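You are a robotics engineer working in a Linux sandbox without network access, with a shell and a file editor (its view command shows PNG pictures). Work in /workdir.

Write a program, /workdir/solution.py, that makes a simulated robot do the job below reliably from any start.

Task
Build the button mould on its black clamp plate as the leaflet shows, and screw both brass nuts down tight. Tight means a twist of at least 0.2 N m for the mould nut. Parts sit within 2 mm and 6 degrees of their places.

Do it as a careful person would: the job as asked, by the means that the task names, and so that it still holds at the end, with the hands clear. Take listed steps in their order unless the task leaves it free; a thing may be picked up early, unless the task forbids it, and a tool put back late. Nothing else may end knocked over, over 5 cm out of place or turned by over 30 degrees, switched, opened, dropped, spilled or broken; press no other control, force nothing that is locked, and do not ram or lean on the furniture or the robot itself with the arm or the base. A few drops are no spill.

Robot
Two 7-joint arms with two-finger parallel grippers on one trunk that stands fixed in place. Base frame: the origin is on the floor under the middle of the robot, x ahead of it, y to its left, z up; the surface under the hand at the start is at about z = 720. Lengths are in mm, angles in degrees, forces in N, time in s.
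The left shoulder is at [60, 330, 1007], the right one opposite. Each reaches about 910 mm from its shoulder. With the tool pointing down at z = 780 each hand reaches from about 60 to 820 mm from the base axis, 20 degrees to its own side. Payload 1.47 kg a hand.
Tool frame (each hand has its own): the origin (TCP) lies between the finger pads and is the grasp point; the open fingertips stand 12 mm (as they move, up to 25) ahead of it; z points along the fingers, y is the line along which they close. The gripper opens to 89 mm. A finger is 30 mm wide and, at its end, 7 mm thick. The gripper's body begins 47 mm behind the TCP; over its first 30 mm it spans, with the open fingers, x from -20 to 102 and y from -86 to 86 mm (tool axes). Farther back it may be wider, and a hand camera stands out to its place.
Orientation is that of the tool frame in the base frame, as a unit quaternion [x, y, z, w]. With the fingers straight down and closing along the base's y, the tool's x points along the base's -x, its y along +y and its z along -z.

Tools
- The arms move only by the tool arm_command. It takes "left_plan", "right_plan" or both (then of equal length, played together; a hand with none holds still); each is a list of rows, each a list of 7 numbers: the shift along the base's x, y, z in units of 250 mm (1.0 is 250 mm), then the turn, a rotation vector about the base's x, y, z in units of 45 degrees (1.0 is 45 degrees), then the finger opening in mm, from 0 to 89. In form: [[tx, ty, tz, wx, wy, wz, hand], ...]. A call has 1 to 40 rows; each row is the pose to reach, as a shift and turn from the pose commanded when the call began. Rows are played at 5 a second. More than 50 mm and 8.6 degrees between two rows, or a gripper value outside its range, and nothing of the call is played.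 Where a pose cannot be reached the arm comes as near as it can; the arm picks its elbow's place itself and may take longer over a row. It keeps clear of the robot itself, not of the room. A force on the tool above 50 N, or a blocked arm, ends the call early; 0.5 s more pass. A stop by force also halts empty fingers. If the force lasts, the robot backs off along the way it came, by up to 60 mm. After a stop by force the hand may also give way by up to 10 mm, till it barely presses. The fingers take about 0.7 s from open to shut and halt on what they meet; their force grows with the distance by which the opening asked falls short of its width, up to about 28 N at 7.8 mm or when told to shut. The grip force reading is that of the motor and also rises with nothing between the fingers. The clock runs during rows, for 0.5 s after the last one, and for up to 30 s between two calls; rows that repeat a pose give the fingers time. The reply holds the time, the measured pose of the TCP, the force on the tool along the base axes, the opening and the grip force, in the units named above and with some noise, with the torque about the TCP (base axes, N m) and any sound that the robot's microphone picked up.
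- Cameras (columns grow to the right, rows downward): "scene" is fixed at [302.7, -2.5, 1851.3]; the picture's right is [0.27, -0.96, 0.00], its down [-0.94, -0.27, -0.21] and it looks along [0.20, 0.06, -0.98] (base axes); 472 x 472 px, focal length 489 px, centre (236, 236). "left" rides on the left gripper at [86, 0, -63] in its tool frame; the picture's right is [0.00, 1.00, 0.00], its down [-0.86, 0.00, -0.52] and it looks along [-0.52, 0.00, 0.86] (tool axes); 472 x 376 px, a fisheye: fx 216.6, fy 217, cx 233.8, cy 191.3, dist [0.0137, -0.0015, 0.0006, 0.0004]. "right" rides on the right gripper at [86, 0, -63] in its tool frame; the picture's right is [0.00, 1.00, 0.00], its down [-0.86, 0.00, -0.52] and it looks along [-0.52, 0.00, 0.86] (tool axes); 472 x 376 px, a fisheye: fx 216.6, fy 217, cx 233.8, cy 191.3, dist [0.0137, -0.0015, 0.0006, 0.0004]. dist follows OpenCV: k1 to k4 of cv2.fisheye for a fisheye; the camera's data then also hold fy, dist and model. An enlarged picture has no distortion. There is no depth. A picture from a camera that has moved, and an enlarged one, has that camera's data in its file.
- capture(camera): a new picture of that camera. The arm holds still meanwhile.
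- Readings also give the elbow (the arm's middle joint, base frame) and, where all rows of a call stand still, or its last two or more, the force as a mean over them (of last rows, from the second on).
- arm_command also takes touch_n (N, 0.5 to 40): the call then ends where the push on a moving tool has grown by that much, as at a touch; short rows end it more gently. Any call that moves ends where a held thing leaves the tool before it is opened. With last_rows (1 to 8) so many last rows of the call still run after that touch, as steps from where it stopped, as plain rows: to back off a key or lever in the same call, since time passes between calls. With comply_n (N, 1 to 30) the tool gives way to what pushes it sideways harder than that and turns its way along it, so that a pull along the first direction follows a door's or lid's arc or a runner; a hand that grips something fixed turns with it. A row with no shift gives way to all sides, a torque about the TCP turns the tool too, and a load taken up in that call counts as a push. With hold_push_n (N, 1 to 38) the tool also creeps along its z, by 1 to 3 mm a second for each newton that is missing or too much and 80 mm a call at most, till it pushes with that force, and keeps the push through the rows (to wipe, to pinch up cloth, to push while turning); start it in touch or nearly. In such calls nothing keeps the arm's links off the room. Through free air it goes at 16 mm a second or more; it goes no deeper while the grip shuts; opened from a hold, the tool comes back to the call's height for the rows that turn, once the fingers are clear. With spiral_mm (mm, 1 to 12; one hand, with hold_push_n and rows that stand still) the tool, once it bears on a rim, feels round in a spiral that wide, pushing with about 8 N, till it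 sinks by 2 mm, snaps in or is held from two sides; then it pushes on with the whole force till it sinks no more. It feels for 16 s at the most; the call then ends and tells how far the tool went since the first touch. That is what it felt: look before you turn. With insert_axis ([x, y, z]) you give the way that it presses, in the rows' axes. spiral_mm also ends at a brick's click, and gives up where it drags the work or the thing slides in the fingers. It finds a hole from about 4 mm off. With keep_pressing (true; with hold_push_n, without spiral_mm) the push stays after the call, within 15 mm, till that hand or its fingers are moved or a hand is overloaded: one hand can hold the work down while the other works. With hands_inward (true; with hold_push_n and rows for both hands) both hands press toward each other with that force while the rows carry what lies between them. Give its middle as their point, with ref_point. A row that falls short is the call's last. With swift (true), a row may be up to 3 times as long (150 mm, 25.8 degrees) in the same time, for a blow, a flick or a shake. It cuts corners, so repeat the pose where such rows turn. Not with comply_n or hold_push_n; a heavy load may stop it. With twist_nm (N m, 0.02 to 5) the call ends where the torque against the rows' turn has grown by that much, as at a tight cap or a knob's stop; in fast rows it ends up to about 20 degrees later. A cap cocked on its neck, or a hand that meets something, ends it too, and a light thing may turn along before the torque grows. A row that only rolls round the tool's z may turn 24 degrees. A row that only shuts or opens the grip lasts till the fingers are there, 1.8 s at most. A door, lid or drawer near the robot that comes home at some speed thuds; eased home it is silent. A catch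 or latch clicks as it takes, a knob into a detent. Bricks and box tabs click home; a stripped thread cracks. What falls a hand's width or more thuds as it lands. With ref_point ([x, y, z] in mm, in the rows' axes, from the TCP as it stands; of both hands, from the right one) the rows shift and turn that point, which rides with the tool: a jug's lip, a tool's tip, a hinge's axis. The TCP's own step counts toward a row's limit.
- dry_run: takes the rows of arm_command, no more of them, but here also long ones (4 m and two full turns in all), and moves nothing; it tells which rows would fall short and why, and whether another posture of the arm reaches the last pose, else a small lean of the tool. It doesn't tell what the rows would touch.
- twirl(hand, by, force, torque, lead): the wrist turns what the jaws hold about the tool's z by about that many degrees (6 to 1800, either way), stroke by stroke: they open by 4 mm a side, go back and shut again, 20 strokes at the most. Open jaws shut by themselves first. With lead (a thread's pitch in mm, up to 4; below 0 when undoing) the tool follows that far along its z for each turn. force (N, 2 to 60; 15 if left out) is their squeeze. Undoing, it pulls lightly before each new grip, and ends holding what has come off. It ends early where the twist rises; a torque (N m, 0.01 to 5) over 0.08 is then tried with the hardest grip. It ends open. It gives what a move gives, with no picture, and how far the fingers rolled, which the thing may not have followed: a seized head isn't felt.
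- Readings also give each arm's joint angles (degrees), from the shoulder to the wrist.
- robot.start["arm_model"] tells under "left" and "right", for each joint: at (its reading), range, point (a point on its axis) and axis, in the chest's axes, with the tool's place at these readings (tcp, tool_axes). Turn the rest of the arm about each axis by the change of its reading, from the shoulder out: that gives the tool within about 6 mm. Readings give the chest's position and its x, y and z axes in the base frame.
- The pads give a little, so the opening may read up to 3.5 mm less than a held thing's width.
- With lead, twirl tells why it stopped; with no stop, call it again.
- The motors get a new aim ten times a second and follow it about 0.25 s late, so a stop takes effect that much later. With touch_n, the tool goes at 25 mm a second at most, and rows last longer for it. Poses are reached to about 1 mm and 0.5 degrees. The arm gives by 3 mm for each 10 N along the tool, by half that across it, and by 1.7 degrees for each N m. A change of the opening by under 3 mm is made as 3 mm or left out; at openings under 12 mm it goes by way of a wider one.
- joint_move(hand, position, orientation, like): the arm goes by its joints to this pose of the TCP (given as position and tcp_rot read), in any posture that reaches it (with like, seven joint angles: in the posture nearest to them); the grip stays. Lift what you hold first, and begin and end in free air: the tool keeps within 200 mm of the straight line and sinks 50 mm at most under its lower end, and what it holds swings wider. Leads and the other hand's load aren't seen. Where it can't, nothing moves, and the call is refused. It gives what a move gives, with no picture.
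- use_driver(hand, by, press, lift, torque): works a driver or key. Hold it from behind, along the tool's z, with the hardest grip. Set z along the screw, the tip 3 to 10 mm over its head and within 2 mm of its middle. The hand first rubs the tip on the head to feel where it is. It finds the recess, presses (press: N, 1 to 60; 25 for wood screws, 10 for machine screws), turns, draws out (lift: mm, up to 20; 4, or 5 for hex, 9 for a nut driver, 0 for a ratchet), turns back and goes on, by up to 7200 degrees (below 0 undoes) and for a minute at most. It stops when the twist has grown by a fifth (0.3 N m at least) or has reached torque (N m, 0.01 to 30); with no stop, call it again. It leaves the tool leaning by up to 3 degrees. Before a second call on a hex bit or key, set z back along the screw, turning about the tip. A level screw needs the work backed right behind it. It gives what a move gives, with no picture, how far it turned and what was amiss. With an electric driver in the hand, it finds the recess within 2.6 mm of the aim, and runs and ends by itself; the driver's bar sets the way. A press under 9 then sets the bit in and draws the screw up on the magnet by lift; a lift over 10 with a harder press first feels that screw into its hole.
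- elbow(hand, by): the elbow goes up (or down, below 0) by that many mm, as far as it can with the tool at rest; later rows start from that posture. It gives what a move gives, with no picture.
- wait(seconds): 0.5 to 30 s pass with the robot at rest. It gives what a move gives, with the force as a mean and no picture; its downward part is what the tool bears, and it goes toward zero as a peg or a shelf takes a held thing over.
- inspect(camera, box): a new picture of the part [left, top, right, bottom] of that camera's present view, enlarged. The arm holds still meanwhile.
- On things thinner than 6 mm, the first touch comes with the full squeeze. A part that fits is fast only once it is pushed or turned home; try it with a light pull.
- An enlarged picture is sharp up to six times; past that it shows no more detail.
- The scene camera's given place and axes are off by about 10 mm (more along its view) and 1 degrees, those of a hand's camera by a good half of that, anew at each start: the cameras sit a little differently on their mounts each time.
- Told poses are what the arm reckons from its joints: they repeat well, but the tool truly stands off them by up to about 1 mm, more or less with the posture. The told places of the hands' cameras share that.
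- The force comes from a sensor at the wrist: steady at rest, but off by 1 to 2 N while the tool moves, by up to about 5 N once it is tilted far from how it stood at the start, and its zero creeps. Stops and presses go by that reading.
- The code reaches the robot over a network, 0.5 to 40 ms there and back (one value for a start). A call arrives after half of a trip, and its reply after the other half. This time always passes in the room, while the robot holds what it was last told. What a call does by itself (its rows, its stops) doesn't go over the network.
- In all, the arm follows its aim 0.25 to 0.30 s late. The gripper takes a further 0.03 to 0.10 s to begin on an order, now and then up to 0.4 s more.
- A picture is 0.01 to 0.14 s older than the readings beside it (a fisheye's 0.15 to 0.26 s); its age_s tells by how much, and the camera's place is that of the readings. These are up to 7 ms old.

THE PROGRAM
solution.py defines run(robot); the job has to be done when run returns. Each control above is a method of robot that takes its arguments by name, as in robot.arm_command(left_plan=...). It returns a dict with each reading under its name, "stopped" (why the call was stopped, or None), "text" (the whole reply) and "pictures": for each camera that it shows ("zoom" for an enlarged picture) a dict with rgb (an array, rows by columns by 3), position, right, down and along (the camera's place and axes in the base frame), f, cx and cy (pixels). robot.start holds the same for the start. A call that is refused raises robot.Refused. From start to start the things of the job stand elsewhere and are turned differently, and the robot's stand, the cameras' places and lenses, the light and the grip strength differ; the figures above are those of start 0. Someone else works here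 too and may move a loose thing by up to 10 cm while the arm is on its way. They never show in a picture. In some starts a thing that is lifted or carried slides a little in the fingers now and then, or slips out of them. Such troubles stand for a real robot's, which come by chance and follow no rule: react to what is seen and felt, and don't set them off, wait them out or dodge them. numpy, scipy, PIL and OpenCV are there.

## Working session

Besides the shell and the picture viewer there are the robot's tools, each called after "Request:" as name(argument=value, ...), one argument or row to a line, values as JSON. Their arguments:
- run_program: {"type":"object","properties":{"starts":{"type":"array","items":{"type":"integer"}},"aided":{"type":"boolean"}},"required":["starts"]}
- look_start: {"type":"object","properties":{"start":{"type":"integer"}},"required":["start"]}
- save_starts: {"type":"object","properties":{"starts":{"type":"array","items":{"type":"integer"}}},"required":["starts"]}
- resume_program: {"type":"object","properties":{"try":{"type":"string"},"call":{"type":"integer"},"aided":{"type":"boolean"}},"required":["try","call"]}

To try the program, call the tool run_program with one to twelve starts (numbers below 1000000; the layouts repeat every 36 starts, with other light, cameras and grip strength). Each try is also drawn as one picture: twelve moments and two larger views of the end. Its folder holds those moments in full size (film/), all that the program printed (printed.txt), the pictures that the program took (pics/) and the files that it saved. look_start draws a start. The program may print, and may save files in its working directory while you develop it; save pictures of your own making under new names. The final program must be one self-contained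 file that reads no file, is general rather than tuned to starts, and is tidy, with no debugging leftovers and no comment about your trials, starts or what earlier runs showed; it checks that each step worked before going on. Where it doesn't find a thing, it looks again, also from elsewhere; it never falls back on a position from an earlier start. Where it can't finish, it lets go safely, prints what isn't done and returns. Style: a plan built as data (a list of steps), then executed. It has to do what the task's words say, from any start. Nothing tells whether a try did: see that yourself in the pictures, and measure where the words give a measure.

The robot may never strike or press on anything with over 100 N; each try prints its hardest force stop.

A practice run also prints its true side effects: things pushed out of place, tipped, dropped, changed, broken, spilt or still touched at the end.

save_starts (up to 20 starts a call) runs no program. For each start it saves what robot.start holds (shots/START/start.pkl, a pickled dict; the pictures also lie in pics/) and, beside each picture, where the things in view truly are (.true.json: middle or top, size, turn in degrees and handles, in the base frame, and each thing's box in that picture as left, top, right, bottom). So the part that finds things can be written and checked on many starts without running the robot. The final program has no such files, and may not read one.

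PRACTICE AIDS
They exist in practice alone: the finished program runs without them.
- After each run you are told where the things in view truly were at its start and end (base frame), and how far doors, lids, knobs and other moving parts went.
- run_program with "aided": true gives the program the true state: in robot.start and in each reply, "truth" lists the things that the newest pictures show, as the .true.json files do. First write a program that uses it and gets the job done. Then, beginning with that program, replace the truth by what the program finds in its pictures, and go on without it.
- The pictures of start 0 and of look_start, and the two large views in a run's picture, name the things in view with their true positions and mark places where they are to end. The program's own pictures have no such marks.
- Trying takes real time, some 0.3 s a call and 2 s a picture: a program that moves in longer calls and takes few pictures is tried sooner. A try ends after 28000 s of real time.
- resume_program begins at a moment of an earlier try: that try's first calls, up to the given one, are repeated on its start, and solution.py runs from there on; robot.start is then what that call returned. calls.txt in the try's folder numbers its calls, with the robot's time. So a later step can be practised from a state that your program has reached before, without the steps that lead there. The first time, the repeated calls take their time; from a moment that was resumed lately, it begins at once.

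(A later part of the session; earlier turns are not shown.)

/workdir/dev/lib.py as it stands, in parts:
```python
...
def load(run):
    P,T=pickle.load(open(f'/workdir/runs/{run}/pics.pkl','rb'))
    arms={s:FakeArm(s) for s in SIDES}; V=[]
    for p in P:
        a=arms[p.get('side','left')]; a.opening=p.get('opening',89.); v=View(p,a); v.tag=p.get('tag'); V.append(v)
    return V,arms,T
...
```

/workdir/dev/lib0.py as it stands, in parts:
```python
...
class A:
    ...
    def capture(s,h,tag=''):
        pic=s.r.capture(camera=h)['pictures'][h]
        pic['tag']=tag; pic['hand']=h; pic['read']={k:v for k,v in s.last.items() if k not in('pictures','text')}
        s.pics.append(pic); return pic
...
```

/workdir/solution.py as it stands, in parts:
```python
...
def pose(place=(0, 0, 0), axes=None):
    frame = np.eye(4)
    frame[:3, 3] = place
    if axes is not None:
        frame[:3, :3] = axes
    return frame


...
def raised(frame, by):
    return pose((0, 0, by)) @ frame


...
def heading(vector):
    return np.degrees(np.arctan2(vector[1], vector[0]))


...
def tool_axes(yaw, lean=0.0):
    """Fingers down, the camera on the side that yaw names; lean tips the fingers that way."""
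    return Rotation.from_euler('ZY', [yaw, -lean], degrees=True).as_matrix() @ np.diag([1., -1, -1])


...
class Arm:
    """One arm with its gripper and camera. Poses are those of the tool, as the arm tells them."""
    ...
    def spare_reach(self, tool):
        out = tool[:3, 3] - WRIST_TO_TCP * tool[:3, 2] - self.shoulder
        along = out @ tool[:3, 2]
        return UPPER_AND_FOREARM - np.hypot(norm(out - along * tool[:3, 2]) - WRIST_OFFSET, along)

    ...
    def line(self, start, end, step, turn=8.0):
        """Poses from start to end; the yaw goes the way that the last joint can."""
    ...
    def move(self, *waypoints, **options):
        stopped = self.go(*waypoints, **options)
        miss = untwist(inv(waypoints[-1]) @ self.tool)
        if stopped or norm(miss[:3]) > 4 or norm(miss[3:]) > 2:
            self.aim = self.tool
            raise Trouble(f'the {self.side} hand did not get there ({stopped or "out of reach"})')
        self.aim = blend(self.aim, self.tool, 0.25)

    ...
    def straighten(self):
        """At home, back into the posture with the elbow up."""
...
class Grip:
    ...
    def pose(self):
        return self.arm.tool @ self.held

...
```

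Request:
run_program(
  starts=[2,3],
  aided=true,
)

```text
start 2: the program ran to its end; ended at 590 s after 356 calls; force stops 0; side effects: none; picture: runs/014_start2/film.png
truly, at the start (base frame, mm): ejector plate middle [341.0, 48.0, 725.0], turned 178.0 degrees; retainer plate middle [524.0, 405.0, 725.0], turned 15.0 degrees; core plate middle [629.0, 237.0, 729.0], turned -91.0 degrees; cavity plate middle [609.0, -319.0, 731.0], turned -11.0 degrees; riser block middle [768.0, 174.0, 738.0], turned 164.0 degrees; ejector pin middle [735.0, 82.0, 754.0], turned -90.0 degrees; return spring middle [685.0, -186.0, 728.0], turned 30.0 degrees; core insert middle [427.0, -146.0, 730.0], turned -15.0 degrees; guide pillar middle [511.0, 261.0, 738.0], turned -36.0 degrees; riser block middle [708.0, 321.0, 738.0], turned -88.0 degrees; ejector pin middle [735.0, 34.0, 754.0], turned -90.0 degrees; return spring middle [559.0, 343.0, 728.0], turned -100.0 degrees; core insert middle [756.0, -193.0, 730.0], turned -155.0 degrees; guide pillar middle [571.0, 186.0, 738.0], turned -45.0 degrees; sprue bush middle [530.0, -113.0, 737.0], turned -11.0 degrees; locating ring middle [608.0, -193.0, 725.0], turned -73.0 degrees
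truly, at the end (base frame, mm): ejector plate middle [610.0, 0.0, 739.0], turned 90.0 degrees; retainer plate middle [610.0, 0.0, 749.0], turned -90.0 degrees; core plate middle [610.0, 1.0, 779.0], turned -90.0 degrees; cavity plate middle [609.0, -319.0, 731.0], turned -11.0 degrees; riser block middle [610.0, 63.0, 752.0], turned 90.0 degrees; ejector pin middle [611.0, 17.0, 770.0], turned -74.0 degrees; return spring middle [610.0, 39.0, 762.0], turned 105.0 degrees; core insert middle [611.0, 18.0, 790.0], turned 10.0 degrees; guide pillar middle [511.0, 261.0, 738.0], turned -36.0 degrees; riser block middle [610.0, -63.0, 752.0], turned -90.0 degrees; ejector pin middle [610.0, -17.0, 770.0], turned -120.0 degrees; return spring middle [611.0, -38.0, 762.0], turned 169.0 degrees; core insert middle [789.0, -243.0, 731.0], turned -144.0 degrees; guide pillar middle [571.0, 186.0, 738.0], turned -45.0 degrees; sprue bush middle [530.0, -113.0, 737.0], turned -11.0 degrees; locating ring middle [608.0, -193.0, 725.0], turned -73.0 degrees
EXC Trouble('the right hand did not get there (stopped in row 3 (right hand): the held thing left the tool; the commanded pose is now the measured one)')

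start 3: the program ran to its end; ended at 368 s after 255 calls; force stops 0; side effects: none; picture: runs/014_start3/film.png
truly, at the start (base frame, mm): ejector plate middle [492.0, 25.0, 725.0], turned 7.0 degrees; retainer plate middle [726.0, 291.0, 725.0], turned -131.0 degrees; core plate middle [599.0, 260.0, 729.0], turned 80.0 degrees; cavity plate middle [607.0, -361.0, 731.0], turned -159.0 degrees; riser block middle [362.0, 128.0, 738.0], turned 146.0 degrees; ejector pin middle [735.0, -18.0, 754.0], turned -90.0 degrees; return spring middle [488.0, -206.0, 728.0], turned 168.0 degrees; core insert middle [609.0, -248.0, 730.0], turned -13.0 degrees; guide pillar middle [619.0, 39.0, 738.0], turned 98.0 degrees; riser block middle [474.0, 111.0, 738.0], turned -93.0 degrees; ejector pin middle [735.0, -66.0, 754.0], turned -90.0 degrees; return spring middle [400.0, -9.0, 728.0], turned 37.0 degrees; core insert middle [754.0, -412.0, 730.0], turned -15.0 degrees; guide pillar middle [519.0, -121.0, 738.0], turned 82.0 degrees; sprue bush middle [362.0, -376.0, 737.0], turned 9.0 degrees; locating ring middle [436.0, -304.0, 725.0], turned 137.0 degrees
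truly, at the end (base frame, mm): ejector plate middle [610.0, -100.0, 739.0], turned -90.0 degrees; retainer plate middle [610.0, -100.0, 749.0], turned 91.0 degrees; core plate middle [599.0, 260.0, 729.0], turned 80.0 degrees; cavity plate middle [607.0, -361.0, 731.0], turned -159.0 degrees; riser block middle [362.0, 128.0, 738.0], turned 146.0 degrees; ejector pin middle [610.0, -117.0, 770.0], turned -120.0 degrees; return spring middle [488.0, -206.0, 728.0], turned 168.0 degrees; core insert middle [609.0, -248.0, 730.0], turned -13.0 degrees; guide pillar middle [619.0, 39.0, 738.0], turned 98.0 degrees; riser block middle [474.0, 111.0, 738.0], turned -93.0 degrees; ejector pin middle [610.0, -83.0, 770.0], turned -75.0 degrees; return spring middle [400.0, -9.0, 728.0], turned 37.0 degrees; core insert middle [754.0, -412.0, 730.0], turned -15.0 degrees; guide pillar middle [519.0, -121.0, 738.0], turned 82.0 degrees; sprue bush middle [362.0, -376.0, 737.0], turned 9.0 degrees; locating ring middle [436.0, -304.0, 725.0], turned 137.0 degrees
EXC Trouble('no retainer plate was found')
```

```bash
cd /workdir/runs; cut -c1-200 014_start2/log.txt | grep -v '^  \|^Trace'; echo; cut -c1-200 014_start3/log.txt | grep -v '^  \|^Trace' | tail -40; ls -l --time-style=full-iso 014_start*/start.pkl
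```

```text
[58 56] calibrated right [ 1.86 -2.52 -3.14  0.03  0.72 -0.5 ] [610.36  -0.09 720.     0.     0.    90.09]
[73 83] calibrated left [ 2.54 -1.58  3.26 -0.16  0.25  0.3 ] [610.11   0.16 720.     0.     0.    90.08]
[73 83] stock 18 of 18 [('leaflet', 831, -10, -90), ('pin rack', 735, 10, 90), ('wooden block', 736, -140, 0), ('riser block', 768, 174, 164), ('retainer plate', 524, 405, 15), ('riser block', 708, 32
[73 83] checkpoint 0 real 91 cpu 31
[73 83] STEP ejector plate (0, 0, 14) left 6.1 [341.82  47.78  -2.33] lean 10 hold [-9.92  0.   27.35] yaw at seat -90
[75 111]   overhead [-0.35  0.66  0.1 ] 0.9
[78 119]   hover [-0.19 -0.26  0.01] 0.95 joint [-0.18 -0.3  -0.45] 0.99
[80 123]   shut 50.0 [-0.29 -0.2  -0.1   0.18 -0.13  0.1 ] [ 0.1 -0.1  0. ] [-0.02 -0.01  0.  ]
[81 123]   in hand [-0.08  0.28  0.  ] 0.92 free [-0.45  0.14 -0.86 -0.03  0.66 -0.09] 0.99 50.0
[84 128]   mould [-0.57  0.24  0.01] 0.94 at point [-0.24 -0.57]
[87 133]   in hand [ 0.09 -0.14  0.04] 1.0 free [-0.05 -0.12 -0.35  0.    0.12  0.02] 1.0 50.0
[90 144]     down [0.47 0.1  0.48] [-0.2  0.1  0.9] [ 0.06 -0.01  0.01] True
[95 149]   check [ 0.22  0.29 -0.13 -0.06  0.19 -0.24] 0.99
[95 149] checkpoint 1 real 131 cpu 32
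[95 149] STEP ejector pin (17, 0, 20) left 2.6 [734.98  82.04 -14.86] lean 10 hold [-4.28  0.   68.86] yaw at seat 0
[97 153]   overhead [0.13 0.26 0.  ] 1.0
[100 158]   hover [-0.48  0.02  0.  ] 0.98 joint [ 0.02 -0.    0.83] 0.97
[102 163]   shut 6.0 [ 0.13  0.19 -0.32  0.17  0.05 -0.2 ] [-0.1  0.1  0. ] [-0.02 -0.01  0.  ]
[103 163]   in hand [ 0.24 -0.15  0.  ] 0.81 free [ 0.81 -0.13  0.63  0.05 -0.07  0.  ] 0.78 6.0
[106 167]   mould [-0.41 -0.27  0.09] 0.94 at point [ 0.25 -0.41]
[109 173]   in hand [-0.03  0.   -0.  ] 0.97 free [-0.04  0.03 -0.12  0.07 -0.12 -0.  ] 0.99 6.0
[111 177]     down [ 0.81 -0.48  0.22] [-1.2  0.8  4.4] [0.03 0.06 0.01] False
[116 182]   check [ 0.47 -0.32  0.05  0.14  0.19  0.  ] 0.99
[116 182] checkpoint 2 real 155 cpu 32
[116 182] STEP ejector pin (-17, 0, 20) right 4.1 [735.26  34.14  30.14] lean 20 hold [-8.42  0.   70.27] yaw at seat 0
[119 190]   overhead [-0.98  0.52  0.  ] 0.9
[122 195]   hover [ 0.58 -0.51  0.  ] 1.0 joint [ 0.55 -0.49 -0.05] 0.95
[124 199]   shut 6.0 [ 0.21 -0.17 -0.38 -0.07  0.14  0.1 ] [-0.3  0.6  0. ] [-0.09 -0.05 -0.03]
[125 199]   in hand [-0.04  0.07  0.  ] 0.8 free [-0.98  0.1   1.79 -0.04  1.82  0.  ] 0.96 6.0
[128 203]   mould [-0.4  -0.85 -0.47] 0.89 at point [ 0.71 -0.39]
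[131 210]   in hand [0.11 0.04 0.  ] 0.97 free [ 0.4   0.02  0.74 -0.06  0.05  0.  ] 0.95 6.0
[133 213]     down [ 0.42  0.35 -0.01] [-1.1 -0.3  4.3] [-0.13  0.05 -0.03] False
[138 219]   check [-0.64  0.21 -1.6   0.24  0.06  0.  ] 0.95
[138 219] checkpoint 3 real 181 cpu 33
[138 219] STEP retainer plate (0, 0, 24) left 2.8 [523.97 405.33  15.11] lean 0 hold [ 0.    0.   25.09] yaw at seat -90
[141 225]   overhead [ 0.36 -0.27  0.02] 1.0
[144 233]   hover [-0.37 -0.25 -0.  ] 1.0 joint [-0.04 -0.13  0.55] 1.0
[146 237]   shut 50.0 [-0.15  0.2  -0.41 -0.02  0.11  0.07] [0.2 0.  0.3] [-0.02  0.01  0.02]
[147 237]   in hand [ 0.02 -0.32 -0.06] 1.0 free [ 0.21 -0.3   0.25  0.02 -0.1  -0.08] 1.0 50.0
[150 243]   mould [-0.08 -0.41 -0.28] 0.85 at point [ 0.41 -0.08]
[153 247]   in hand [-0.02  0.02 -0.  ] 1.0 free [ 0.07  0.01  0.13  0.01 -0.01 -0.  ] 1.0 50.0
[156 260]     down [-0.16 -0.53  0.48] [-0.8  0.6  0.6] [-0.08 -0.02  0.06] True
[161 264]   check [ 0.48  0.16  0.56 -0.13  0.1  -0.4 ] 0.99
[161 264] checkpoint 4 real 217 cpu 33
[161 264] STEP return spring (38, 0, 34) right 1.9 [ 685.73 -186.44   15.  ] lean 0 hold [ 0.    0.   29.92] yaw at seat 90
[164 272]   overhead [-0.3   0.94  0.  ] 1.0
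[167 279]   hover [-0.19 -0.39  0.  ] 1.0 joint [-0.02 -0.25  0.17] 1.0
[169 283]   shut 13.6 [ 0.11 -0.11 -0.38 -0.26  0.2  -0.06] [-0.2  0.1  0.2] [-0.01 -0.01  0.  ]
[170 283]   in hand [-0.31  0.05 -0.  ] 1.0 free [-0.56  0.03 -0.11 -0.01  0.46 -0.  ] 1.0 13.6
[173 288]   mould [ 0.21 -0.43  0.24] 0.95 at point [0.28 0.21]
[176 293]   in hand [-0.02  0.02 -0.  ] 0.78 free [-0.44  0.01 -0.41 -0.   -0.16 -0.  ] 0.8 13.6
[178 300]     down [ 0.28  0.51 -0.11] [-1.5 -1.   5.1] [-0.05  0.04  0.01] False
[183 306]   check [ 0.81  0.04  0.43 -0.26  0.1  -0.  ] 1.0
[183 306] checkpoint 5 real 246 cpu 34
[183 306] STEP return spring (-38, 0, 34) left 1.9 [558.81 343.23   0.  ] lean 0 hold [ 0.    0.   29.92] yaw at seat -90
[186 312]   overhead [ 0.68 -0.43  0.  ] 1.0
[189 319]   hover [ 0.29 -0.07  0.  ] 1.0 joint [-0.   -0.04 -0.33] 1.0
[191 323]   shut 13.6 [ 0.12  0.03  0.02 -0.23  0.11  0.23] [-0.3  0.1  0.4] [-0.01 -0.04  0.01]
[192 323]   in hand [-0.4  -0.18 -0.  ] 1.0 free [-0.73 -0.12 -0.14  0.03  0.67 -0.  ] 1.0 13.6
[195 328]   mould [-0.2  -0.34 -0.23] 0.94 at point [ 0.19 -0.2 ]
[198 334]   in hand [ 0.31  0.27 -0.  ] 0.65 free [ 1.18  0.13  0.94 -0.02  2.   -0.  ] 0.71 13.6
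[200 340]     down [ 0.74 -0.2  -0.24] [-1.   0.7  3.7] [0.03 0.03 0.02] False
[205 346]   check [ 0.32  0.5  -0.04  0.15  0.05 -0.  ] 1.0
[205 346] checkpoint 6 real 277 cpu 34
[205 346] STEP riser block (63, 0, 14) left 3.7 [768.38 173.79 -15.77] lean 10 hold [-9.81  0.   48.21] yaw at seat -90
[207 350]   overhead [ 0.14 -0.26  0.03] 1.0
[210 356]   hover [-0.56  0.2   0.  ] 1.0 joint [-0.06  0.11  0.81] 1.0
[212 359]   shut 54.0 [ 0.27 -0.08  0.06  0.13  0.06 -0.15] [-0.2  0.   0.2] [ 0.01 -0.04  0.  ]
[213 359]   in hand [0.29 0.01 0.1 ] 1.0 free [ 0.02  0.02 -0.37 -0.    0.05  0.08] 1.0 54.0
[216 364]   mould [-0.1  -0.65  0.38] 0.89 at point [ 0.22 -0.1 ]
[219 368]   in hand [-0.03  0.01 -0.  ] 1.0 free [-0.35  0.01 -0.39 -0.01  0.13 -0.02] 0.99 54.0
[222 385]     down [ 0.22 -0.15  0.15] [-1.5  0.1  5.1] [0.03 0.11 0.01] False
[227 391]   check [ 0.78  0.32  0.85 -0.01 -0.41  0.21] 1.0
[227 391] checkpoint 7 real 316 cpu 35
[227 391] STEP riser block (-63, 0, 14) left 4.3 [707.56 322.15 -88.17] lean 10 hold [-9.81  0.   48.21] yaw at seat -90
[229 395]   overhead [ 1.29  0.29 -0.19] 1.0
[232 401]   hover [-0.54 -0.02  0.03] 1.0 joint [-0.05 -0.02  0.76] 1.0
[234 404]   shut 54.0 [ 0.05 -0.43 -0.08  0.    0.06  0.13] [-0.3  0.2  0.6] [-0.01 -0.06  0.03]
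[235 404]   in hand [0.01 0.32 0.13] 1.0 free [-0.13  0.23 -0.18 -0.11  0.05  0.19] 1.0 54.0
[238 409]   mould [ 0.25 -0.74 -0.13] 0.85 at point [0.59 0.25]
[241 413]   in hand [-0.01 -0.01 -0.01] 1.0 free [-0.19 -0.   -0.2   0.01  0.11 -0.01] 0.99 54.0
[244 430]     down [ 0.1  -0.53  0.14] [-0.9  0.4  0.7] [-0.02 -0.11  0.03] True
[249 436]   check [ 0.5   0.22  0.39 -0.07 -0.34 -0.06] 1.0
[249 436] checkpoint 8 real 351 cpu 36
[249 436] STEP core plate (0, 0, 50) left 2.1 [628.97 238.11 -91.13] lean 0 hold [ 0.    0.   26.94] yaw at seat -90
[251 439]   overhead [ 0.87 -0.79 -0.14] 0.92
[254 446]   hover [-0.09  0.95  0.  ] 0.94 joint [-0.01  0.18  0.5 ] 0.75
[256 450]   shut 54.0 [ 0.02  0.11 -0.46  0.    0.    0.02] [-1.3  0.1  1. ] [0.19 0.03 0.03]
[257 450]   in hand [ 0.06 -0.23  0.07] 0.96 free [ 0.18 -0.24  0.39  0.01 -0.04  0.07] 0.96 54.0
[260 454]   mould [-0.36 -0.1   0.08] 0.93 at point [ 0.1  -0.36]
[263 458]   in hand [ 0.03  0.01 -0.02] 0.97 free [ 0.13 -0.    0.34 -0.   -0.   -0.01] 0.98 54.0
[265 463]     down [ 0.52 -0.18 38.26] [ 0.1 -0.2 -1.5] [-0.12 -0.02  0.03] True
[266 483]     spiral 
[266 483]     felt [ 0.12  0.72 -0.74] [-7.2  1.3  5.3] [-0.05 -0.19 -0.13]
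[271 489]   check [-0.31  0.08  0.56 -0.02 -0.06  0.12] 0.91
[271 489] checkpoint 9 real 412 cpu 37
[271 489] STEP core insert (17, 0, 60) right 2.1 [ 428.06 -146.03   30.  ] lean 0 hold [ 0.    0.   35.46] yaw at seat 60
[274 496]   overhead [-0.34 -0.34  0.  ] 1.0
[277 504]   hover [0.31 0.42 0.  ] 0.04 joint [ 0.02 -0.    0.44] 0.49
[277 504] TROUBLE the core insert has moved
[282 506] stock 8 of 9 [('leaflet', 831, -10, -90), ('pin rack', 735, 10, 90), ('wooden block', 736, -140, 0), ('locating ring', 609, -194, 0), ('cavity plate', 610, -319, 169), ('guide pillar', 571, 
[324 531] stock 9 of 9 [('leaflet', 831, -10, -90), ('pin rack', 735, 10, 90), ('wooden block', 736, -140, 0), ('cavity plate', 610, -319, 169), ('locating ring', 609, -193, 0), ('mould nut', 379, -15
[324 531] STEP core insert (17, 0, 60) right 2.1 [ 378.8  -101.68   30.  ] lean 0 hold [ 0.    0.   35.46] yaw at seat 60
[326 543]   overhead [-0.08 -0.39  0.  ] 1.0
[329 550]   hover [-0.41  0.06  0.  ] 0.93 joint [-0.    0.02  0.47] 0.96
[331 554]   shut 17.2 [-0.33 -0.1  -0.14 -0.36  0.02 -0.02] [ 0.2 -0.2  0.2] [ 0.01 -0.01  0.  ]
[332 554]   in hand [-0.06 -0.02 -0.  ] 1.0 free [-0.35 -0.02 -0.41  0.01 -0.46 -0.  ] 0.99 17.2
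[335 558]   mould [0.6  0.15 0.16] 0.89 at point [-0.2  0.6]
[338 562]   in hand [-0.03  0.01 -0.  ] 0.88 free [-1.38  0.02 -1.15 -0.    0.25 -0.  ] 1.0 17.2
[340 568]     down [0.4  0.54 0.01] [-2.2 -1.8  4.6] [0.02 0.01 0.  ] False
[345 573]   check [ 0.44  0.57 -0.9  -0.11 -0.1   0.  ] 0.99
[345 573] checkpoint 10 real 494 cpu 46
[345 573] STEP core insert (-17, 0, 60) right 4.2 [ 756.21 -193.75   45.  ] lean 10 hold [-4.33  0.   37.69] yaw at seat 75
[347 577]   overhead [-0.22  0.66  0.  ] 1.0
[350 584]   hover [-0.22 -0.01  0.  ] 0.88 joint [-0.02 -0.01  0.24] 0.93
[352 587]   shut 17.2 [-0.06  0.18  0.28 -0.02 -0.07  0.01] [ 0.  -0.3 -0.1] [0.05 0.03 0.01]
[353 587]   in hand [ 0.22 -0.17  0.  ] 0.95 free [-0.49 -0.09 -1.1   0.02 -0.11 -0.  ] 0.95 17.2
[355 590]     !stopped arm_command stopped in row 3 (right hand): the held thing left the tool; the commanded pose is now the measured one
[355 590] TROUBLE the right hand did not get there (stopped in row 3 (right hand): the held thing left the tool; the commanded pose is now the measured one)
[355 590] Traceback (most recent call last):
<run_path>.Trouble: the right hand did not get there (stopped in row 3 (right hand): the held thing left the tool; the commanded pose is now the measured one)

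[355 590] end real 506 cpu 47

[100 158]   overhead [-0.04  0.39 -0.  ] 1.0
[103 163]   hover [ 0.03  0.06 -0.  ] 0.93 joint [0.03 0.05 0.11] 0.94
[105 167]   shut 5.9 [ 0.17  0.13 -0.32 -0.01 -0.16 -0.17] [-0.2  0.1  0.2] [-0.01 -0.02 -0.01]
[106 167]   in hand [-0.08 -0.05  0.  ] 0.78 free [ 0.46 -0.07  0.88 -0.1   0.17  0.  ] 0.78 5.9
[109 171]   mould [-0.26  0.23 -0.03] 0.91 at point [-0.22 -0.26]
[112 178]   in hand [-0.05  0.14 -0.  ] 1.0 free [-0.18  0.1   0.05 -0.05  0.23 -0.  ] 1.0 5.9
[114 181]     down [0.63 0.01 0.29] [-1.4 -0.5  4.6] [-0.03  0.03 -0.01] False
[119 186]   check [ 0.31 -0.45  0.49  0.06  0.13  0.  ] 1.0
[119 186] checkpoint 2 real 157 cpu 34
[119 186] STEP ejector pin (-17, 0, 20) right 4.1 [734.73 -17.75  30.06] lean 20 hold [-8.42  0.   70.27] yaw at seat 0
[121 190]   overhead [-0.72  0.22  0.  ] 1.0
[124 195]   hover [-0.13 -0.07  0.  ] 1.0 joint [ 0.02 -0.07  0.46] 1.0
[126 199]   shut 5.9 [ 0.35  0.02 -0.43  0.31 -0.14 -0.24] [-0.2 -0.1  0. ] [ 0.03 -0.03  0.  ]
[127 199]   in hand [0.14 0.15 0.  ] 0.83 free [-0.93  0.12  1.6  -0.16  1.91  0.  ] 1.0 5.9
[130 203]   mould [-0.31 -0.44 -0.37] 0.96 at point [ 0.33 -0.31]
[133 209]   in hand [-0.1   0.02  0.  ] 0.98 free [ 0.01  0.    0.81 -0.07  0.39  0.  ] 0.98 5.9
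[135 212]     down [ 0.73 -0.39  0.15] [-1.5 -0.7  4.8] [-0.02 -0.01 -0.01] False
[140 218]   check [ 0.43 -0.51  0.43 -0.07  0.1   0.  ] 1.0
[140 218] checkpoint 3 real 180 cpu 34
[140 218] STEP retainer plate (0, 0, 24) left 4.1 [726.   292.43  49.02] lean 10 hold [-3.92  0.   27.35] yaw at seat -90
[143 224]   overhead [-1.5  -0.76 -0.16] 1.0
[146 232]   hover [0.18 0.03 0.03] 1.0 joint [0.14 0.   0.35] 1.0
[148 235]   shut 50.0 [-0.01  0.28 -0.15  0.03 -0.04 -0.23] [ 0.5  0.1 -0.5] [ 0.02  0.05 -0.02]
[149 235]   in hand [ 0.13 -0.33  0.21] 1.0 free [ 0.3  -0.34  0.48  0.05  0.03  0.2 ] 1.0 50.0
[152 241]   mould [-0.2  -0.31 -0.23] 0.94 at point [ 0.31 -0.2 ]
[155 246]   in hand [-0.06 -0.02 -0.02] 1.0 free [ 0.15 -0.04  0.43  0.03  0.07 -0.04] 1.0 50.0
[157 252]     down [-0.12 -0.39 33.42] [ 0.1 -0.1 -1.9] [ 0.06  0.03 -0.01] True
[158 272]     spiral 
[158 272]     felt [-0.72  0.31 -0.08] [ 5.  -3.6  2.8] [-0.2   0.08 -0.34]
[160 275] TROUBLE the left hand did not get there (out of reach)
[165 279] stock 14 of 15 [('leaflet', 800, -68, -84), ('pin rack', 734, -90, 90), ('wooden block', 734, -238, 0), ('locating ring', 435, -304, 0), ('riser block', 474, 111, 87), ('cavity plate', 606, 
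[206 302] stock 14 of 15 [('leaflet', 800, -68, -84), ('pin rack', 734, -90, 90), ('wooden block', 734, -238, 0), ('riser block', 474, 111, 87), ('locating ring', 435, -304, 0), ('cavity plate', 606, 
[206 302] TROUBLE no retainer plate was found
[212 324] stock 14 of 15 [('leaflet', 800, -68, -84), ('pin rack', 734, -90, 90), ('wooden block', 734, -238, 0), ('riser block', 474, 111, 87), ('locating ring', 435, -304, 0), ('cavity plate', 606, 
[254 349] stock 13 of 15 [('leaflet', 800, -68, -84), ('pin rack', 734, -90, 90), ('wooden block', 734, -238, 0), ('locating ring', 435, -304, 0), ('riser block', 475, 111, 87), ('cavity plate', 606, 
[254 349] TROUBLE no retainer plate was found
[254 349] Traceback (most recent call last):
<run_path>.Trouble: no retainer plate was found

[254 349] end real 348 cpu 75
-rw-r--r-- 1 agent agent 1740096 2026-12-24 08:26:25.096778519 +0000 014_start2/start.pkl
-rw-r--r-- 1 agent agent 1740100 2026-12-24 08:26:25.094382397 +0000 014_start3/start.pkl
```

```bash
cd /workdir/runs; grep -A26 '^158 arm' 014_start3/raw.txt | grep -v '^right' | cut -c1-400; grep -A22 '^160 arm' 014_start3/raw.txt | grep  '^left_pos\|^left_tcp\|^left_force'; grep -A22 '^157 arm' 014_start3/raw.txt | grep  '^left_pos\|^left_tcp\|^left_force';  grep -A26 '^355 arm' 014_start2/raw.txt | grep -v '^left' | cut -c1-300; grep -A22 '^354 arm' 014_start2/raw.txt | grep  '^right_pos\|^right_open\|^right_force'; ls 014_start2/pics | tail -2;  grep -B1 -A3 'spiral\|first touch' 013_start1/raw.txt | grep -i 'touch\|sank\|went' | head
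```

```text
158 arm_command clock: 271.5
left_position: [609.5, -95.5, 771.5]
left_tcp_rot: [0.711, -0.697, 0.072, 0.064]
left_force: [5.0, -3.6, 2.8]
left_mean force: [0.45, 0.12, 3.11]
left_moment: [-0.2, 0.08, -0.34]
left_opening: 50.0
left_gripper_force: 28.1
left_joint angles: [15.6, 57.7, 30.7, 71.9, -22.0, 49.7, -43.5]
left_elbow: [314.0, 230.8, 1126.0]
left joints allow a turn about the tool's z of: [140.0, -250.0]
the left tool went since the first touch: [-0.8, 0.6, -0.1]
chest position: [-0.1, -0.2, 1007.0]
chest axes: [[1.0, 0.0, 0.0], [0.0, 1.0, 0.0001], [0.0, -0.0001, 1.0]]
159 arm_command clock: 273.5
left_position: [609.5, -95.3, 771.4]
left_tcp_rot: [0.71, -0.698, 0.071, 0.065]
left_force: [0.1, 0.2, -0.3]
left_position: [607.1, -92.9, 784.3]
left_tcp_rot: [0.714, -0.694, 0.065, 0.063]
left_force: [0.2, -0.3, -0.3]
left_position: [610.1, -96.2, 805.0]
left_tcp_rot: [0.705, -0.705, 0.06, 0.061]
left_force: [0.1, -0.1, -1.9]
left_position: [609.5, -95.5, 771.5]
355 arm_command clock: 589.8
right_position: [751.9, -197.1, 870.8]
right_tcp_rot: [0.92, 0.381, 0.08, -0.034]
right_force: [0.0, 0.1, -0.6]
right_moment: [0.0, 0.0, 0.0]
right_opening: 0.0
right_gripper_force: 22.6
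right_joint angles: [-6.8, 49.7, 26.5, 66.5, -16.4, 59.6, -27.9]
right_elbow: [315.0, -336.9, 1161.0]
right joints allow a turn about the tool's z of: [220.0, -160.0]
chest position: [0.1, -0.1, 1007.0]
chest axes: [[1.0, 0.0, -0.0001], [0.0, 1.0, 0.0], [0.0001, 0.0, 1.0]]
stopped in row 3 (right hand): the held thing left the tool; the commanded pose is now the measured one
right_position: [751.8, -196.8, 772.4]
right_force: [-0.1, -0.1, -0.8]
right_opening: 17.2
398_zoom.json
398_zoom.png
the left tool went since the first touch: [1.4, 0.5, -14.1]
stopped in row 2 (left hand): it sank and bears again, or is held from two sides; the commanded pose is now the measured one
the left tool went since the first touch: [-0.7, 0.6, -20.0]
stopped in row 2 (left hand): it sank and bears again, or is held from two sides; the commanded pose is now the measured one
the right tool went since the first touch: [0.2, 1.7, 0.0]
stopped in row 2 (right hand): it sank and bears again, or is held from two sides; the commanded pose is now the measured one
the right tool went since the first touch: [-1.4, -2.6, 0.1]
stopped in row 2 (right hand): it sank and bears again, or is held from two sides; the commanded pose is now the measured one
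the right tool went since the first touch: [-1.3, 0.3, 0.0]
stopped in row 2 (right hand): it sank and bears again, or is held from two sides; the commanded pose is now the measured one
```

View /workdir/runs/014_start2/film.png

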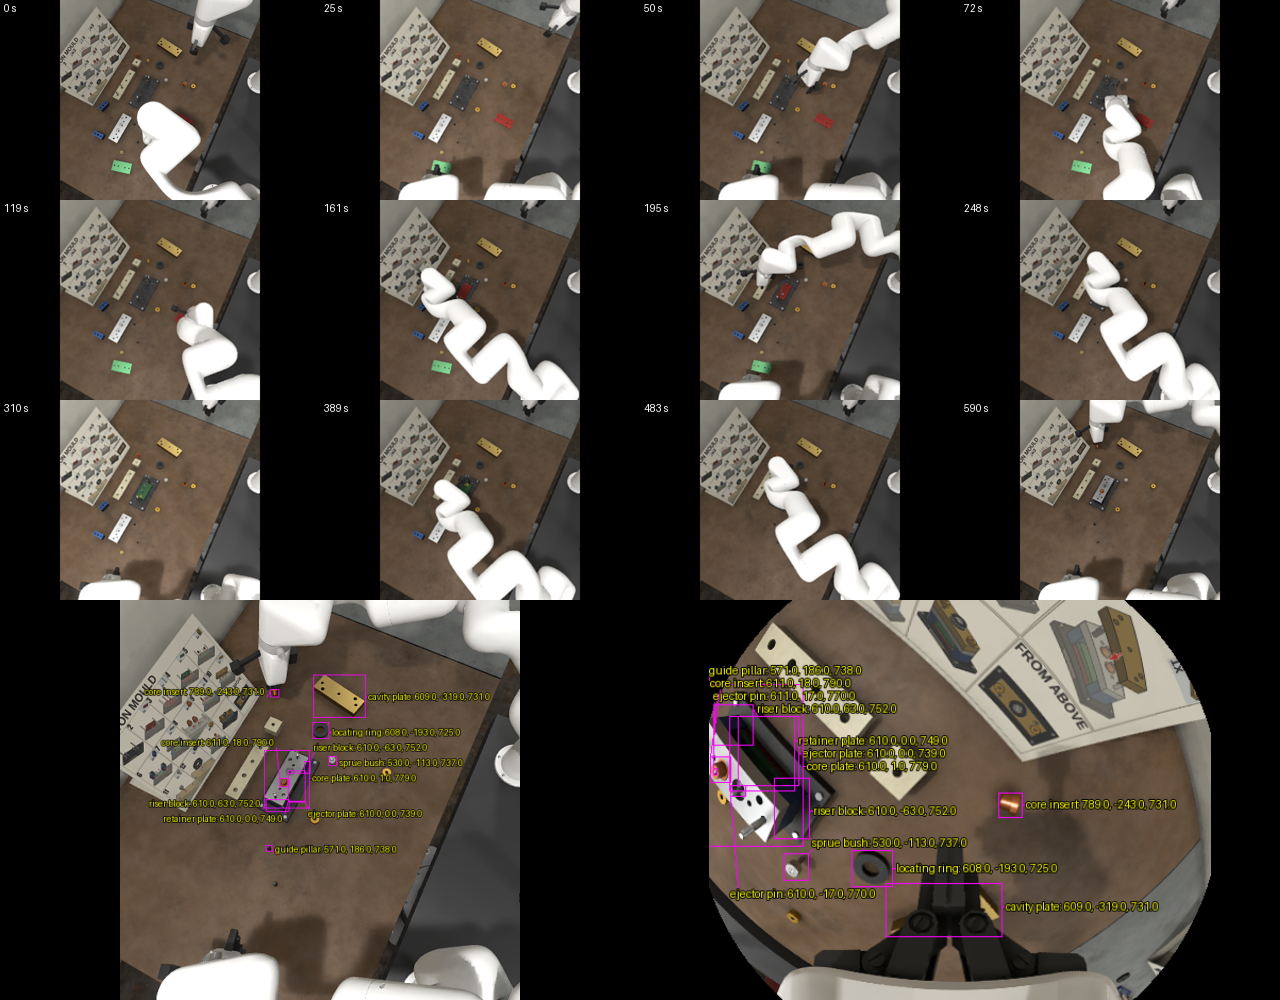

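```bash
cd /workdir; python - <<'EOF'
import pickle, numpy as np
np.set_printoptions(precision=2,suppress=True,linewidth=170)
s=pickle.load(open('shots/1/start.pkl','rb'))
for side in ('left','right'):
    m=s['arm_model'][side]
    for k,v in m.items(): print(side,k,np.array(v).round(1).tolist())
EOF
cat src/*.py | grep -v '#DEV' | sed '/^def run(robot)/,$d' > solution.py; cat >> solution.py <<'EOF'
def run(robot):
    f=open('log.txt','w'); np.set_printoptions(precision=0,suppress=True,linewidth=200)
    a=Arm(robot,'left'); b=Arm(robot,'right'); b.move(b.home); a.move(a.home); a.straighten(); b.straighten()
    first=True
    for lean in (60,68,-30):
      for x,y in ((380,330),(450,100),(550,250),(650,0),(700,400)):
        o=[]
        for roll in ((-90,-60,-30,0,30,60,90) if lean>0 else (-150,-120,-60,0,60,120,150)):
            P=np.array([x,y,750.]); T=pose(P,tool_axes(heading(P-a.shoulder)+roll,lean)); U=raised(T,150)
            ps=a.line(a.aim,U,45); ps=ps[::-1][::max(1,len(ps)//15)][::-1]+a.line(U,T,50); rows=[]; 
            for t in ps:
                turn=Rotation.from_matrix(t[:3,:3]@a.aim[:3,:3].T).as_rotvec(degrees=True); rows.append([*((t[:3,3]-a.aim[:3,3])/250),*(turn/45),89])
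            try: r=robot.dry_run(left_plan=rows); txt=r['text']
            except Exception as e: txt='EXC '+str(e); r={}
            if first: print(r.keys(),file=f); first=False
            print(lean,x,y,roll,round(a.roll(T)),round(a.spare_reach(T)),len(rows),txt[:230].replace('\n',' '),file=f)
    for lean,(x,y),roll in ((60,(550,250),0),(-30,(550,250),0)):
        P=np.array([x,y,900.]); T=pose(P,tool_axes(heading(P-a.shoulder)+roll,lean)); a.move(T); print(lean,a.joints,file=f); robot.capture(camera='scene')
        b.move(pose((480,-100,1000),tool_axes(-100,-25))); robot.capture(camera='right')
EOF
```

```text
left at [35.9, -24.2, -14.9, 117.1, -6.0, 86.2, -157.5]
left range [[-175.0, 175.0], [-116.0, 118.0], [-175.0, 175.0], [-3.0, 181.0], [-175.0, 175.0], [-95.0, 178.0], [-175.0, 175.0]]
left point [[60.0, 330.0, 0.0], [60.0, 330.0, 0.0], [-37.2, 400.3, 267.3], [8.2, 384.1, 288.1], [331.4, 258.5, 343.4], [331.4, 258.5, 343.4], [401.9, 229.2, 246.7]]
left axis [[0.0, 0.0, -1.0], [0.6, 0.8, 0.0], [0.3, -0.2, -0.9], [0.4, 0.9, -0.1], [-0.9, 0.4, 0.1], [0.4, 0.9, -0.0], [-0.0, 0.0, 1.0]]Traceback (most recent call last):
  File "<stdin>", line 6, in <module>
numpy._core._exceptions._UFuncOutputCastingError: Cannot cast ufunc 'multiply' output from dtype('float64') to dtype('bool') with casting rule 'same_kind'
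```

Request:
run_program(
  starts=[16],
  aided=true,
)

```text
start 16: the program ran to its end; ended at 28 s after 117 calls; force stops 0; side effects: none; picture: runs/015_start16/film.png
truly, at the start (base frame, mm): ejector plate middle [474.0, 67.0, 725.0], turned 93.0 degrees; retainer plate middle [446.0, 306.0, 725.0], turned -31.0 degrees; core plate middle [336.0, -5.0, 729.0], turned -113.0 degrees; cavity plate middle [552.0, -225.0, 731.0], turned -5.0 degrees; riser block middle [656.0, 179.0, 738.0], turned -1.0 degrees; ejector pin middle [735.0, 32.0, 754.0], turned -90.0 degrees; return spring middle [800.0, 256.0, 728.0], turned 31.0 degrees; core insert middle [677.0, -28.0, 730.0], turned -138.0 degrees; guide pillar middle [678.0, 72.0, 738.0], turned 127.0 degrees; riser block middle [704.0, 244.0, 738.0], turned -76.0 degrees; ejector pin middle [735.0, -16.0, 754.0], turned -90.0 degrees; return spring middle [607.0, 112.0, 728.0], turned -99.0 degrees; core insert middle [485.0, -71.0, 730.0], turned -89.0 degrees; guide pillar middle [702.0, -175.0, 738.0], turned 177.0 degrees; sprue bush middle [681.0, -268.0, 737.0], turned 102.0 degrees; locating ring middle [536.0, -375.0, 725.0], turned -96.0 degrees
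truly, at the end (base frame, mm): ejector plate middle [474.0, 67.0, 725.0], turned 93.0 degrees; retainer plate middle [446.0, 306.0, 725.0], turned -31.0 degrees; core plate middle [336.0, -5.0, 729.0], turned -113.0 degrees; cavity plate middle [552.0, -225.0, 731.0], turned -5.0 degrees; riser block middle [656.0, 179.0, 738.0], turned -1.0 degrees; ejector pin middle [735.0, 32.0, 754.0], turned -90.0 degrees; return spring middle [800.0, 256.0, 728.0], turned 31.0 degrees; core insert middle [677.0, -28.0, 730.0], turned -138.0 degrees; guide pillar middle [678.0, 72.0, 738.0], turned 127.0 degrees; riser block middle [704.0, 244.0, 738.0], turned -76.0 degrees; ejector pin middle [735.0, -16.0, 754.0], turned -90.0 degrees; return spring middle [607.0, 112.0, 728.0], turned -99.0 degrees; core insert middle [485.0, -71.0, 730.0], turned -89.0 degrees; guide pillar middle [702.0, -175.0, 738.0], turned 177.0 degrees; sprue bush middle [681.0, -268.0, 737.0], turned 102.0 degrees; locating ring middle [536.0, -375.0, 725.0], turned -96.0 degrees
```

```bash
cd /workdir; cut -c1-190 runs/015_start16/log.txt | sed 's/would fall short/SHORT/; s/nothing moved//' | awk '{k=$0; if (k ~ /every row|all .* reach/) print $1,$2,$3,$4,$5,$6,"ok"; else print k}' | paste -sd'|' | fold -w 4000 | head -c 9000; ls runs/015_start16/pics
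```

```text
dict_keys(['stopped', 'text', 'every row is in ok|60 380 330 -90 -124 313 ok|60 380 330 -60 -101 412 ok|60 380 330 -30 -68 488 ok|60 380 330 0 0 490 11 left hand SHORT: row 8, 9, 10, 11 (row 8: the arm would meet the robot's body; short by 8.0 mm and 3.0 degrees; no clear posture reaches the last pose from h|60 380 330 30 68 488 ok|60 380 330 60 101 412 ok|60 380 330 90 124 313 ok|60 450 100 -90 -115 204 ok|60 450 100 -60 -88 309 ok|60 450 100 -30 -52 381 ok|60 450 100 0 0 366 ok|60 450 100 30 52 381 ok|60 450 100 60 88 309 ok|60 450 100 90 115 204 ok|60 550 250 -90 -113 166 ok|60 550 250 -60 -85 271 ok|60 550 250 -30 -49 342 ok|60 550 250 0 0 333 ok|60 550 250 30 49 342 ok|60 550 250 60 85 271 ok|60 550 250 90 113 166 ok|60 650 0 -90 -108 2 ok|60 650 0 -60 -78 108 ok|60 650 0 -30 -42 176 ok|60 650 0 0 0 180 ok|60 650 0 30 42 176 ok|60 650 0 60 78 108 ok|60 650 0 90 108 2 ok|60 700 400 -90 -108 32 ok|60 700 400 -60 -79 138 ok|60 700 400 -30 -43 206 ok|60 700 400 0 0 209 ok|60 700 400 30 43 206 ok|60 700 400 60 79 138 ok|60 700 400 90 108 32 ok|68 380 330 -90 -126 292 ok|68 380 330 -60 -104 395 ok|68 380 330 -30 -73 479 14 left hand SHORT: row 14 (row 14: the arm would meet the robot's body; short by 16.0 mm and 0.0 degrees; another posture of the arm reaches the last pose)|68 380 330 0 0 497 12 left hand SHORT: row 9, 10, 11, 12 (row 9: the arm would meet the robot's body; short by 21.0 mm and 9.0 degrees; no clear posture reaches the last pose from|68 380 330 30 73 479 ok|68 380 330 60 104 395 ok|68 380 330 90 126 292 ok|68 450 100 -90 -117 188 ok|68 450 100 -60 -90 299 ok|68 450 100 -30 -54 378 ok|68 450 100 0 0 380 ok|68 450 100 30 54 378 ok|68 450 100 60 90 299 ok|68 450 100 90 117 188 ok|68 550 250 -90 -115 151 ok|68 550 250 -60 -87 263 ok|68 550 250 -30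 -51 340 ok|68 550 250 0 0 338 ok|68 550 250 30 51 340 ok|68 550 250 60 87 263 ok|68 550 250 90 115 151 ok|68 650 0 -90 -109 -9 23 left hand SHORT: row 23 (row 23: joint 1 at its end (1 is at the shoulder); short by 40.0 mm and 0.0 degrees; no clear posture reaches the last pose from h|68 650 0 -60 -79 104 ok|68 650 0 -30 -43 177 ok|68 650 0 0 0 169 ok|68 650 0 30 43 177 ok|68 650 0 60 79 104 ok|68 650 0 90 109 -9 15 left hand SHORT: row 15 (row 15: the arm is stretched; short by 40.0 mm and 0.0 degrees; no clear posture reaches the last pose from here; it does with the t|68 700 400 -90 -110 20 ok|68 700 400 -60 -81 133 ok|68 700 400 -30 -44 207 ok|68 700 400 0 0 197 ok|68 700 400 30 44 207 ok|68 700 400 60 81 133 ok|68 700 400 90 110 20 ok|-30 380 330 -150 -134 484 ok|-30 380 330 -120 -98 440 ok|-30 380 330 -60 -44 323 ok|-30 380 330 0 0 271 ok|-30 380 330 60 44 323 ok|-30 380 330 120 98 440 ok|-30 380 330 150 134 484 ok|-30 450 100 -150 -140 359 29 left hand SHORT: row 24 (row 24: the arm would meet the robot's body; short by 0.0 mm and 3.0 degrees; another posture of the arm reaches the last pos|-30 450 100 -120 -105 315 ok|-30 450 100 -60 -48 195 ok|-30 450 100 0 0 138 ok|-30 450 100 60 48 195 ok|-30 450 100 120 105 315 ok|-30 450 100 150 140 359 ok|-30 550 250 -150 -141 317 ok|-30 550 250 -120 -106 273 ok|-30 550 250 -60 -49 152 ok|-30 550 250 0 0 95 ok|-30 550 250 60 49 152 ok|-30 550 250 120 106 273 ok|-30 550 250 150 141 317 ok|-30 650 0 -150 -144 141 28 left hand SHORT: row 23, 24 (row 23: joint 7 at its end (1 is at the shoulder); short by 1.0 mm and 13.0 degrees; another posture of the arm reaches the|-30 650 0 -120 -110 98 ok|-30 650 0 -60 -52 -25 17 left hand SHORT: row 13, 14, 15, 16, 17 (row 13: the arm is stretched; short by 25.0 mm and 5.0 degrees; no clear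 posture reaches the last pose from here;|-30 650 0 0 0 -85 15 left hand SHORT: row 10, 11, 12, 13, 14, 15 (row 10: the arm is stretched; short by 21.0 mm and 2.0 degrees; no clear posture reaches the last pose from here;|-30 650 0 60 52 -25 15 left hand SHORT: row 11, 12, 13, 14, 15 (row 11: the arm is stretched; short by 10.0 mm and 1.0 degrees; no clear posture reaches the last pose from here; i|-30 6
50 0 120 110 98 ok|-30 650 0 150 144 141 ok|-30 700 400 -150 -143 172 ok|-30 700 400 -120 -110 129 ok|-30 700 400 -60 -51 7 13 left hand SHORT: row 10 (row 10: the arm is stretched; short by 7.0 mm and 2.0 degrees; another posture of the arm reaches the last pose)|-30 700 400 0 0 -53 9 left hand SHORT: row 5, 6, 7, 8, 9 (row 5: the arm is stretched; short by 10.0 mm and 1.0 degrees; no clear posture reaches the last pose from here; it does |-30 700 400 60 51 7 11 left hand SHORT: row 8 (row 8: the arm is stretched; short by 9.0 mm and 2.0 degrees; another posture of the arm reaches the last pose)|-30 700 400 120 110 129 ok|-30 700 400 150 143 172 ok|60 [-17.  13.  28. 158.   5. -51.  -8.]|-30 [ 8. 35.  2. 79. -1. 96.  1.]
000_left.json
000_left.png
000_right.json
000_right.png
000_scene.json
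000_scene.png
114_scene.json
114_scene.png
116_right.json
116_right.png
119_scene.json
119_scene.png
121_right.json
121_right.png
```

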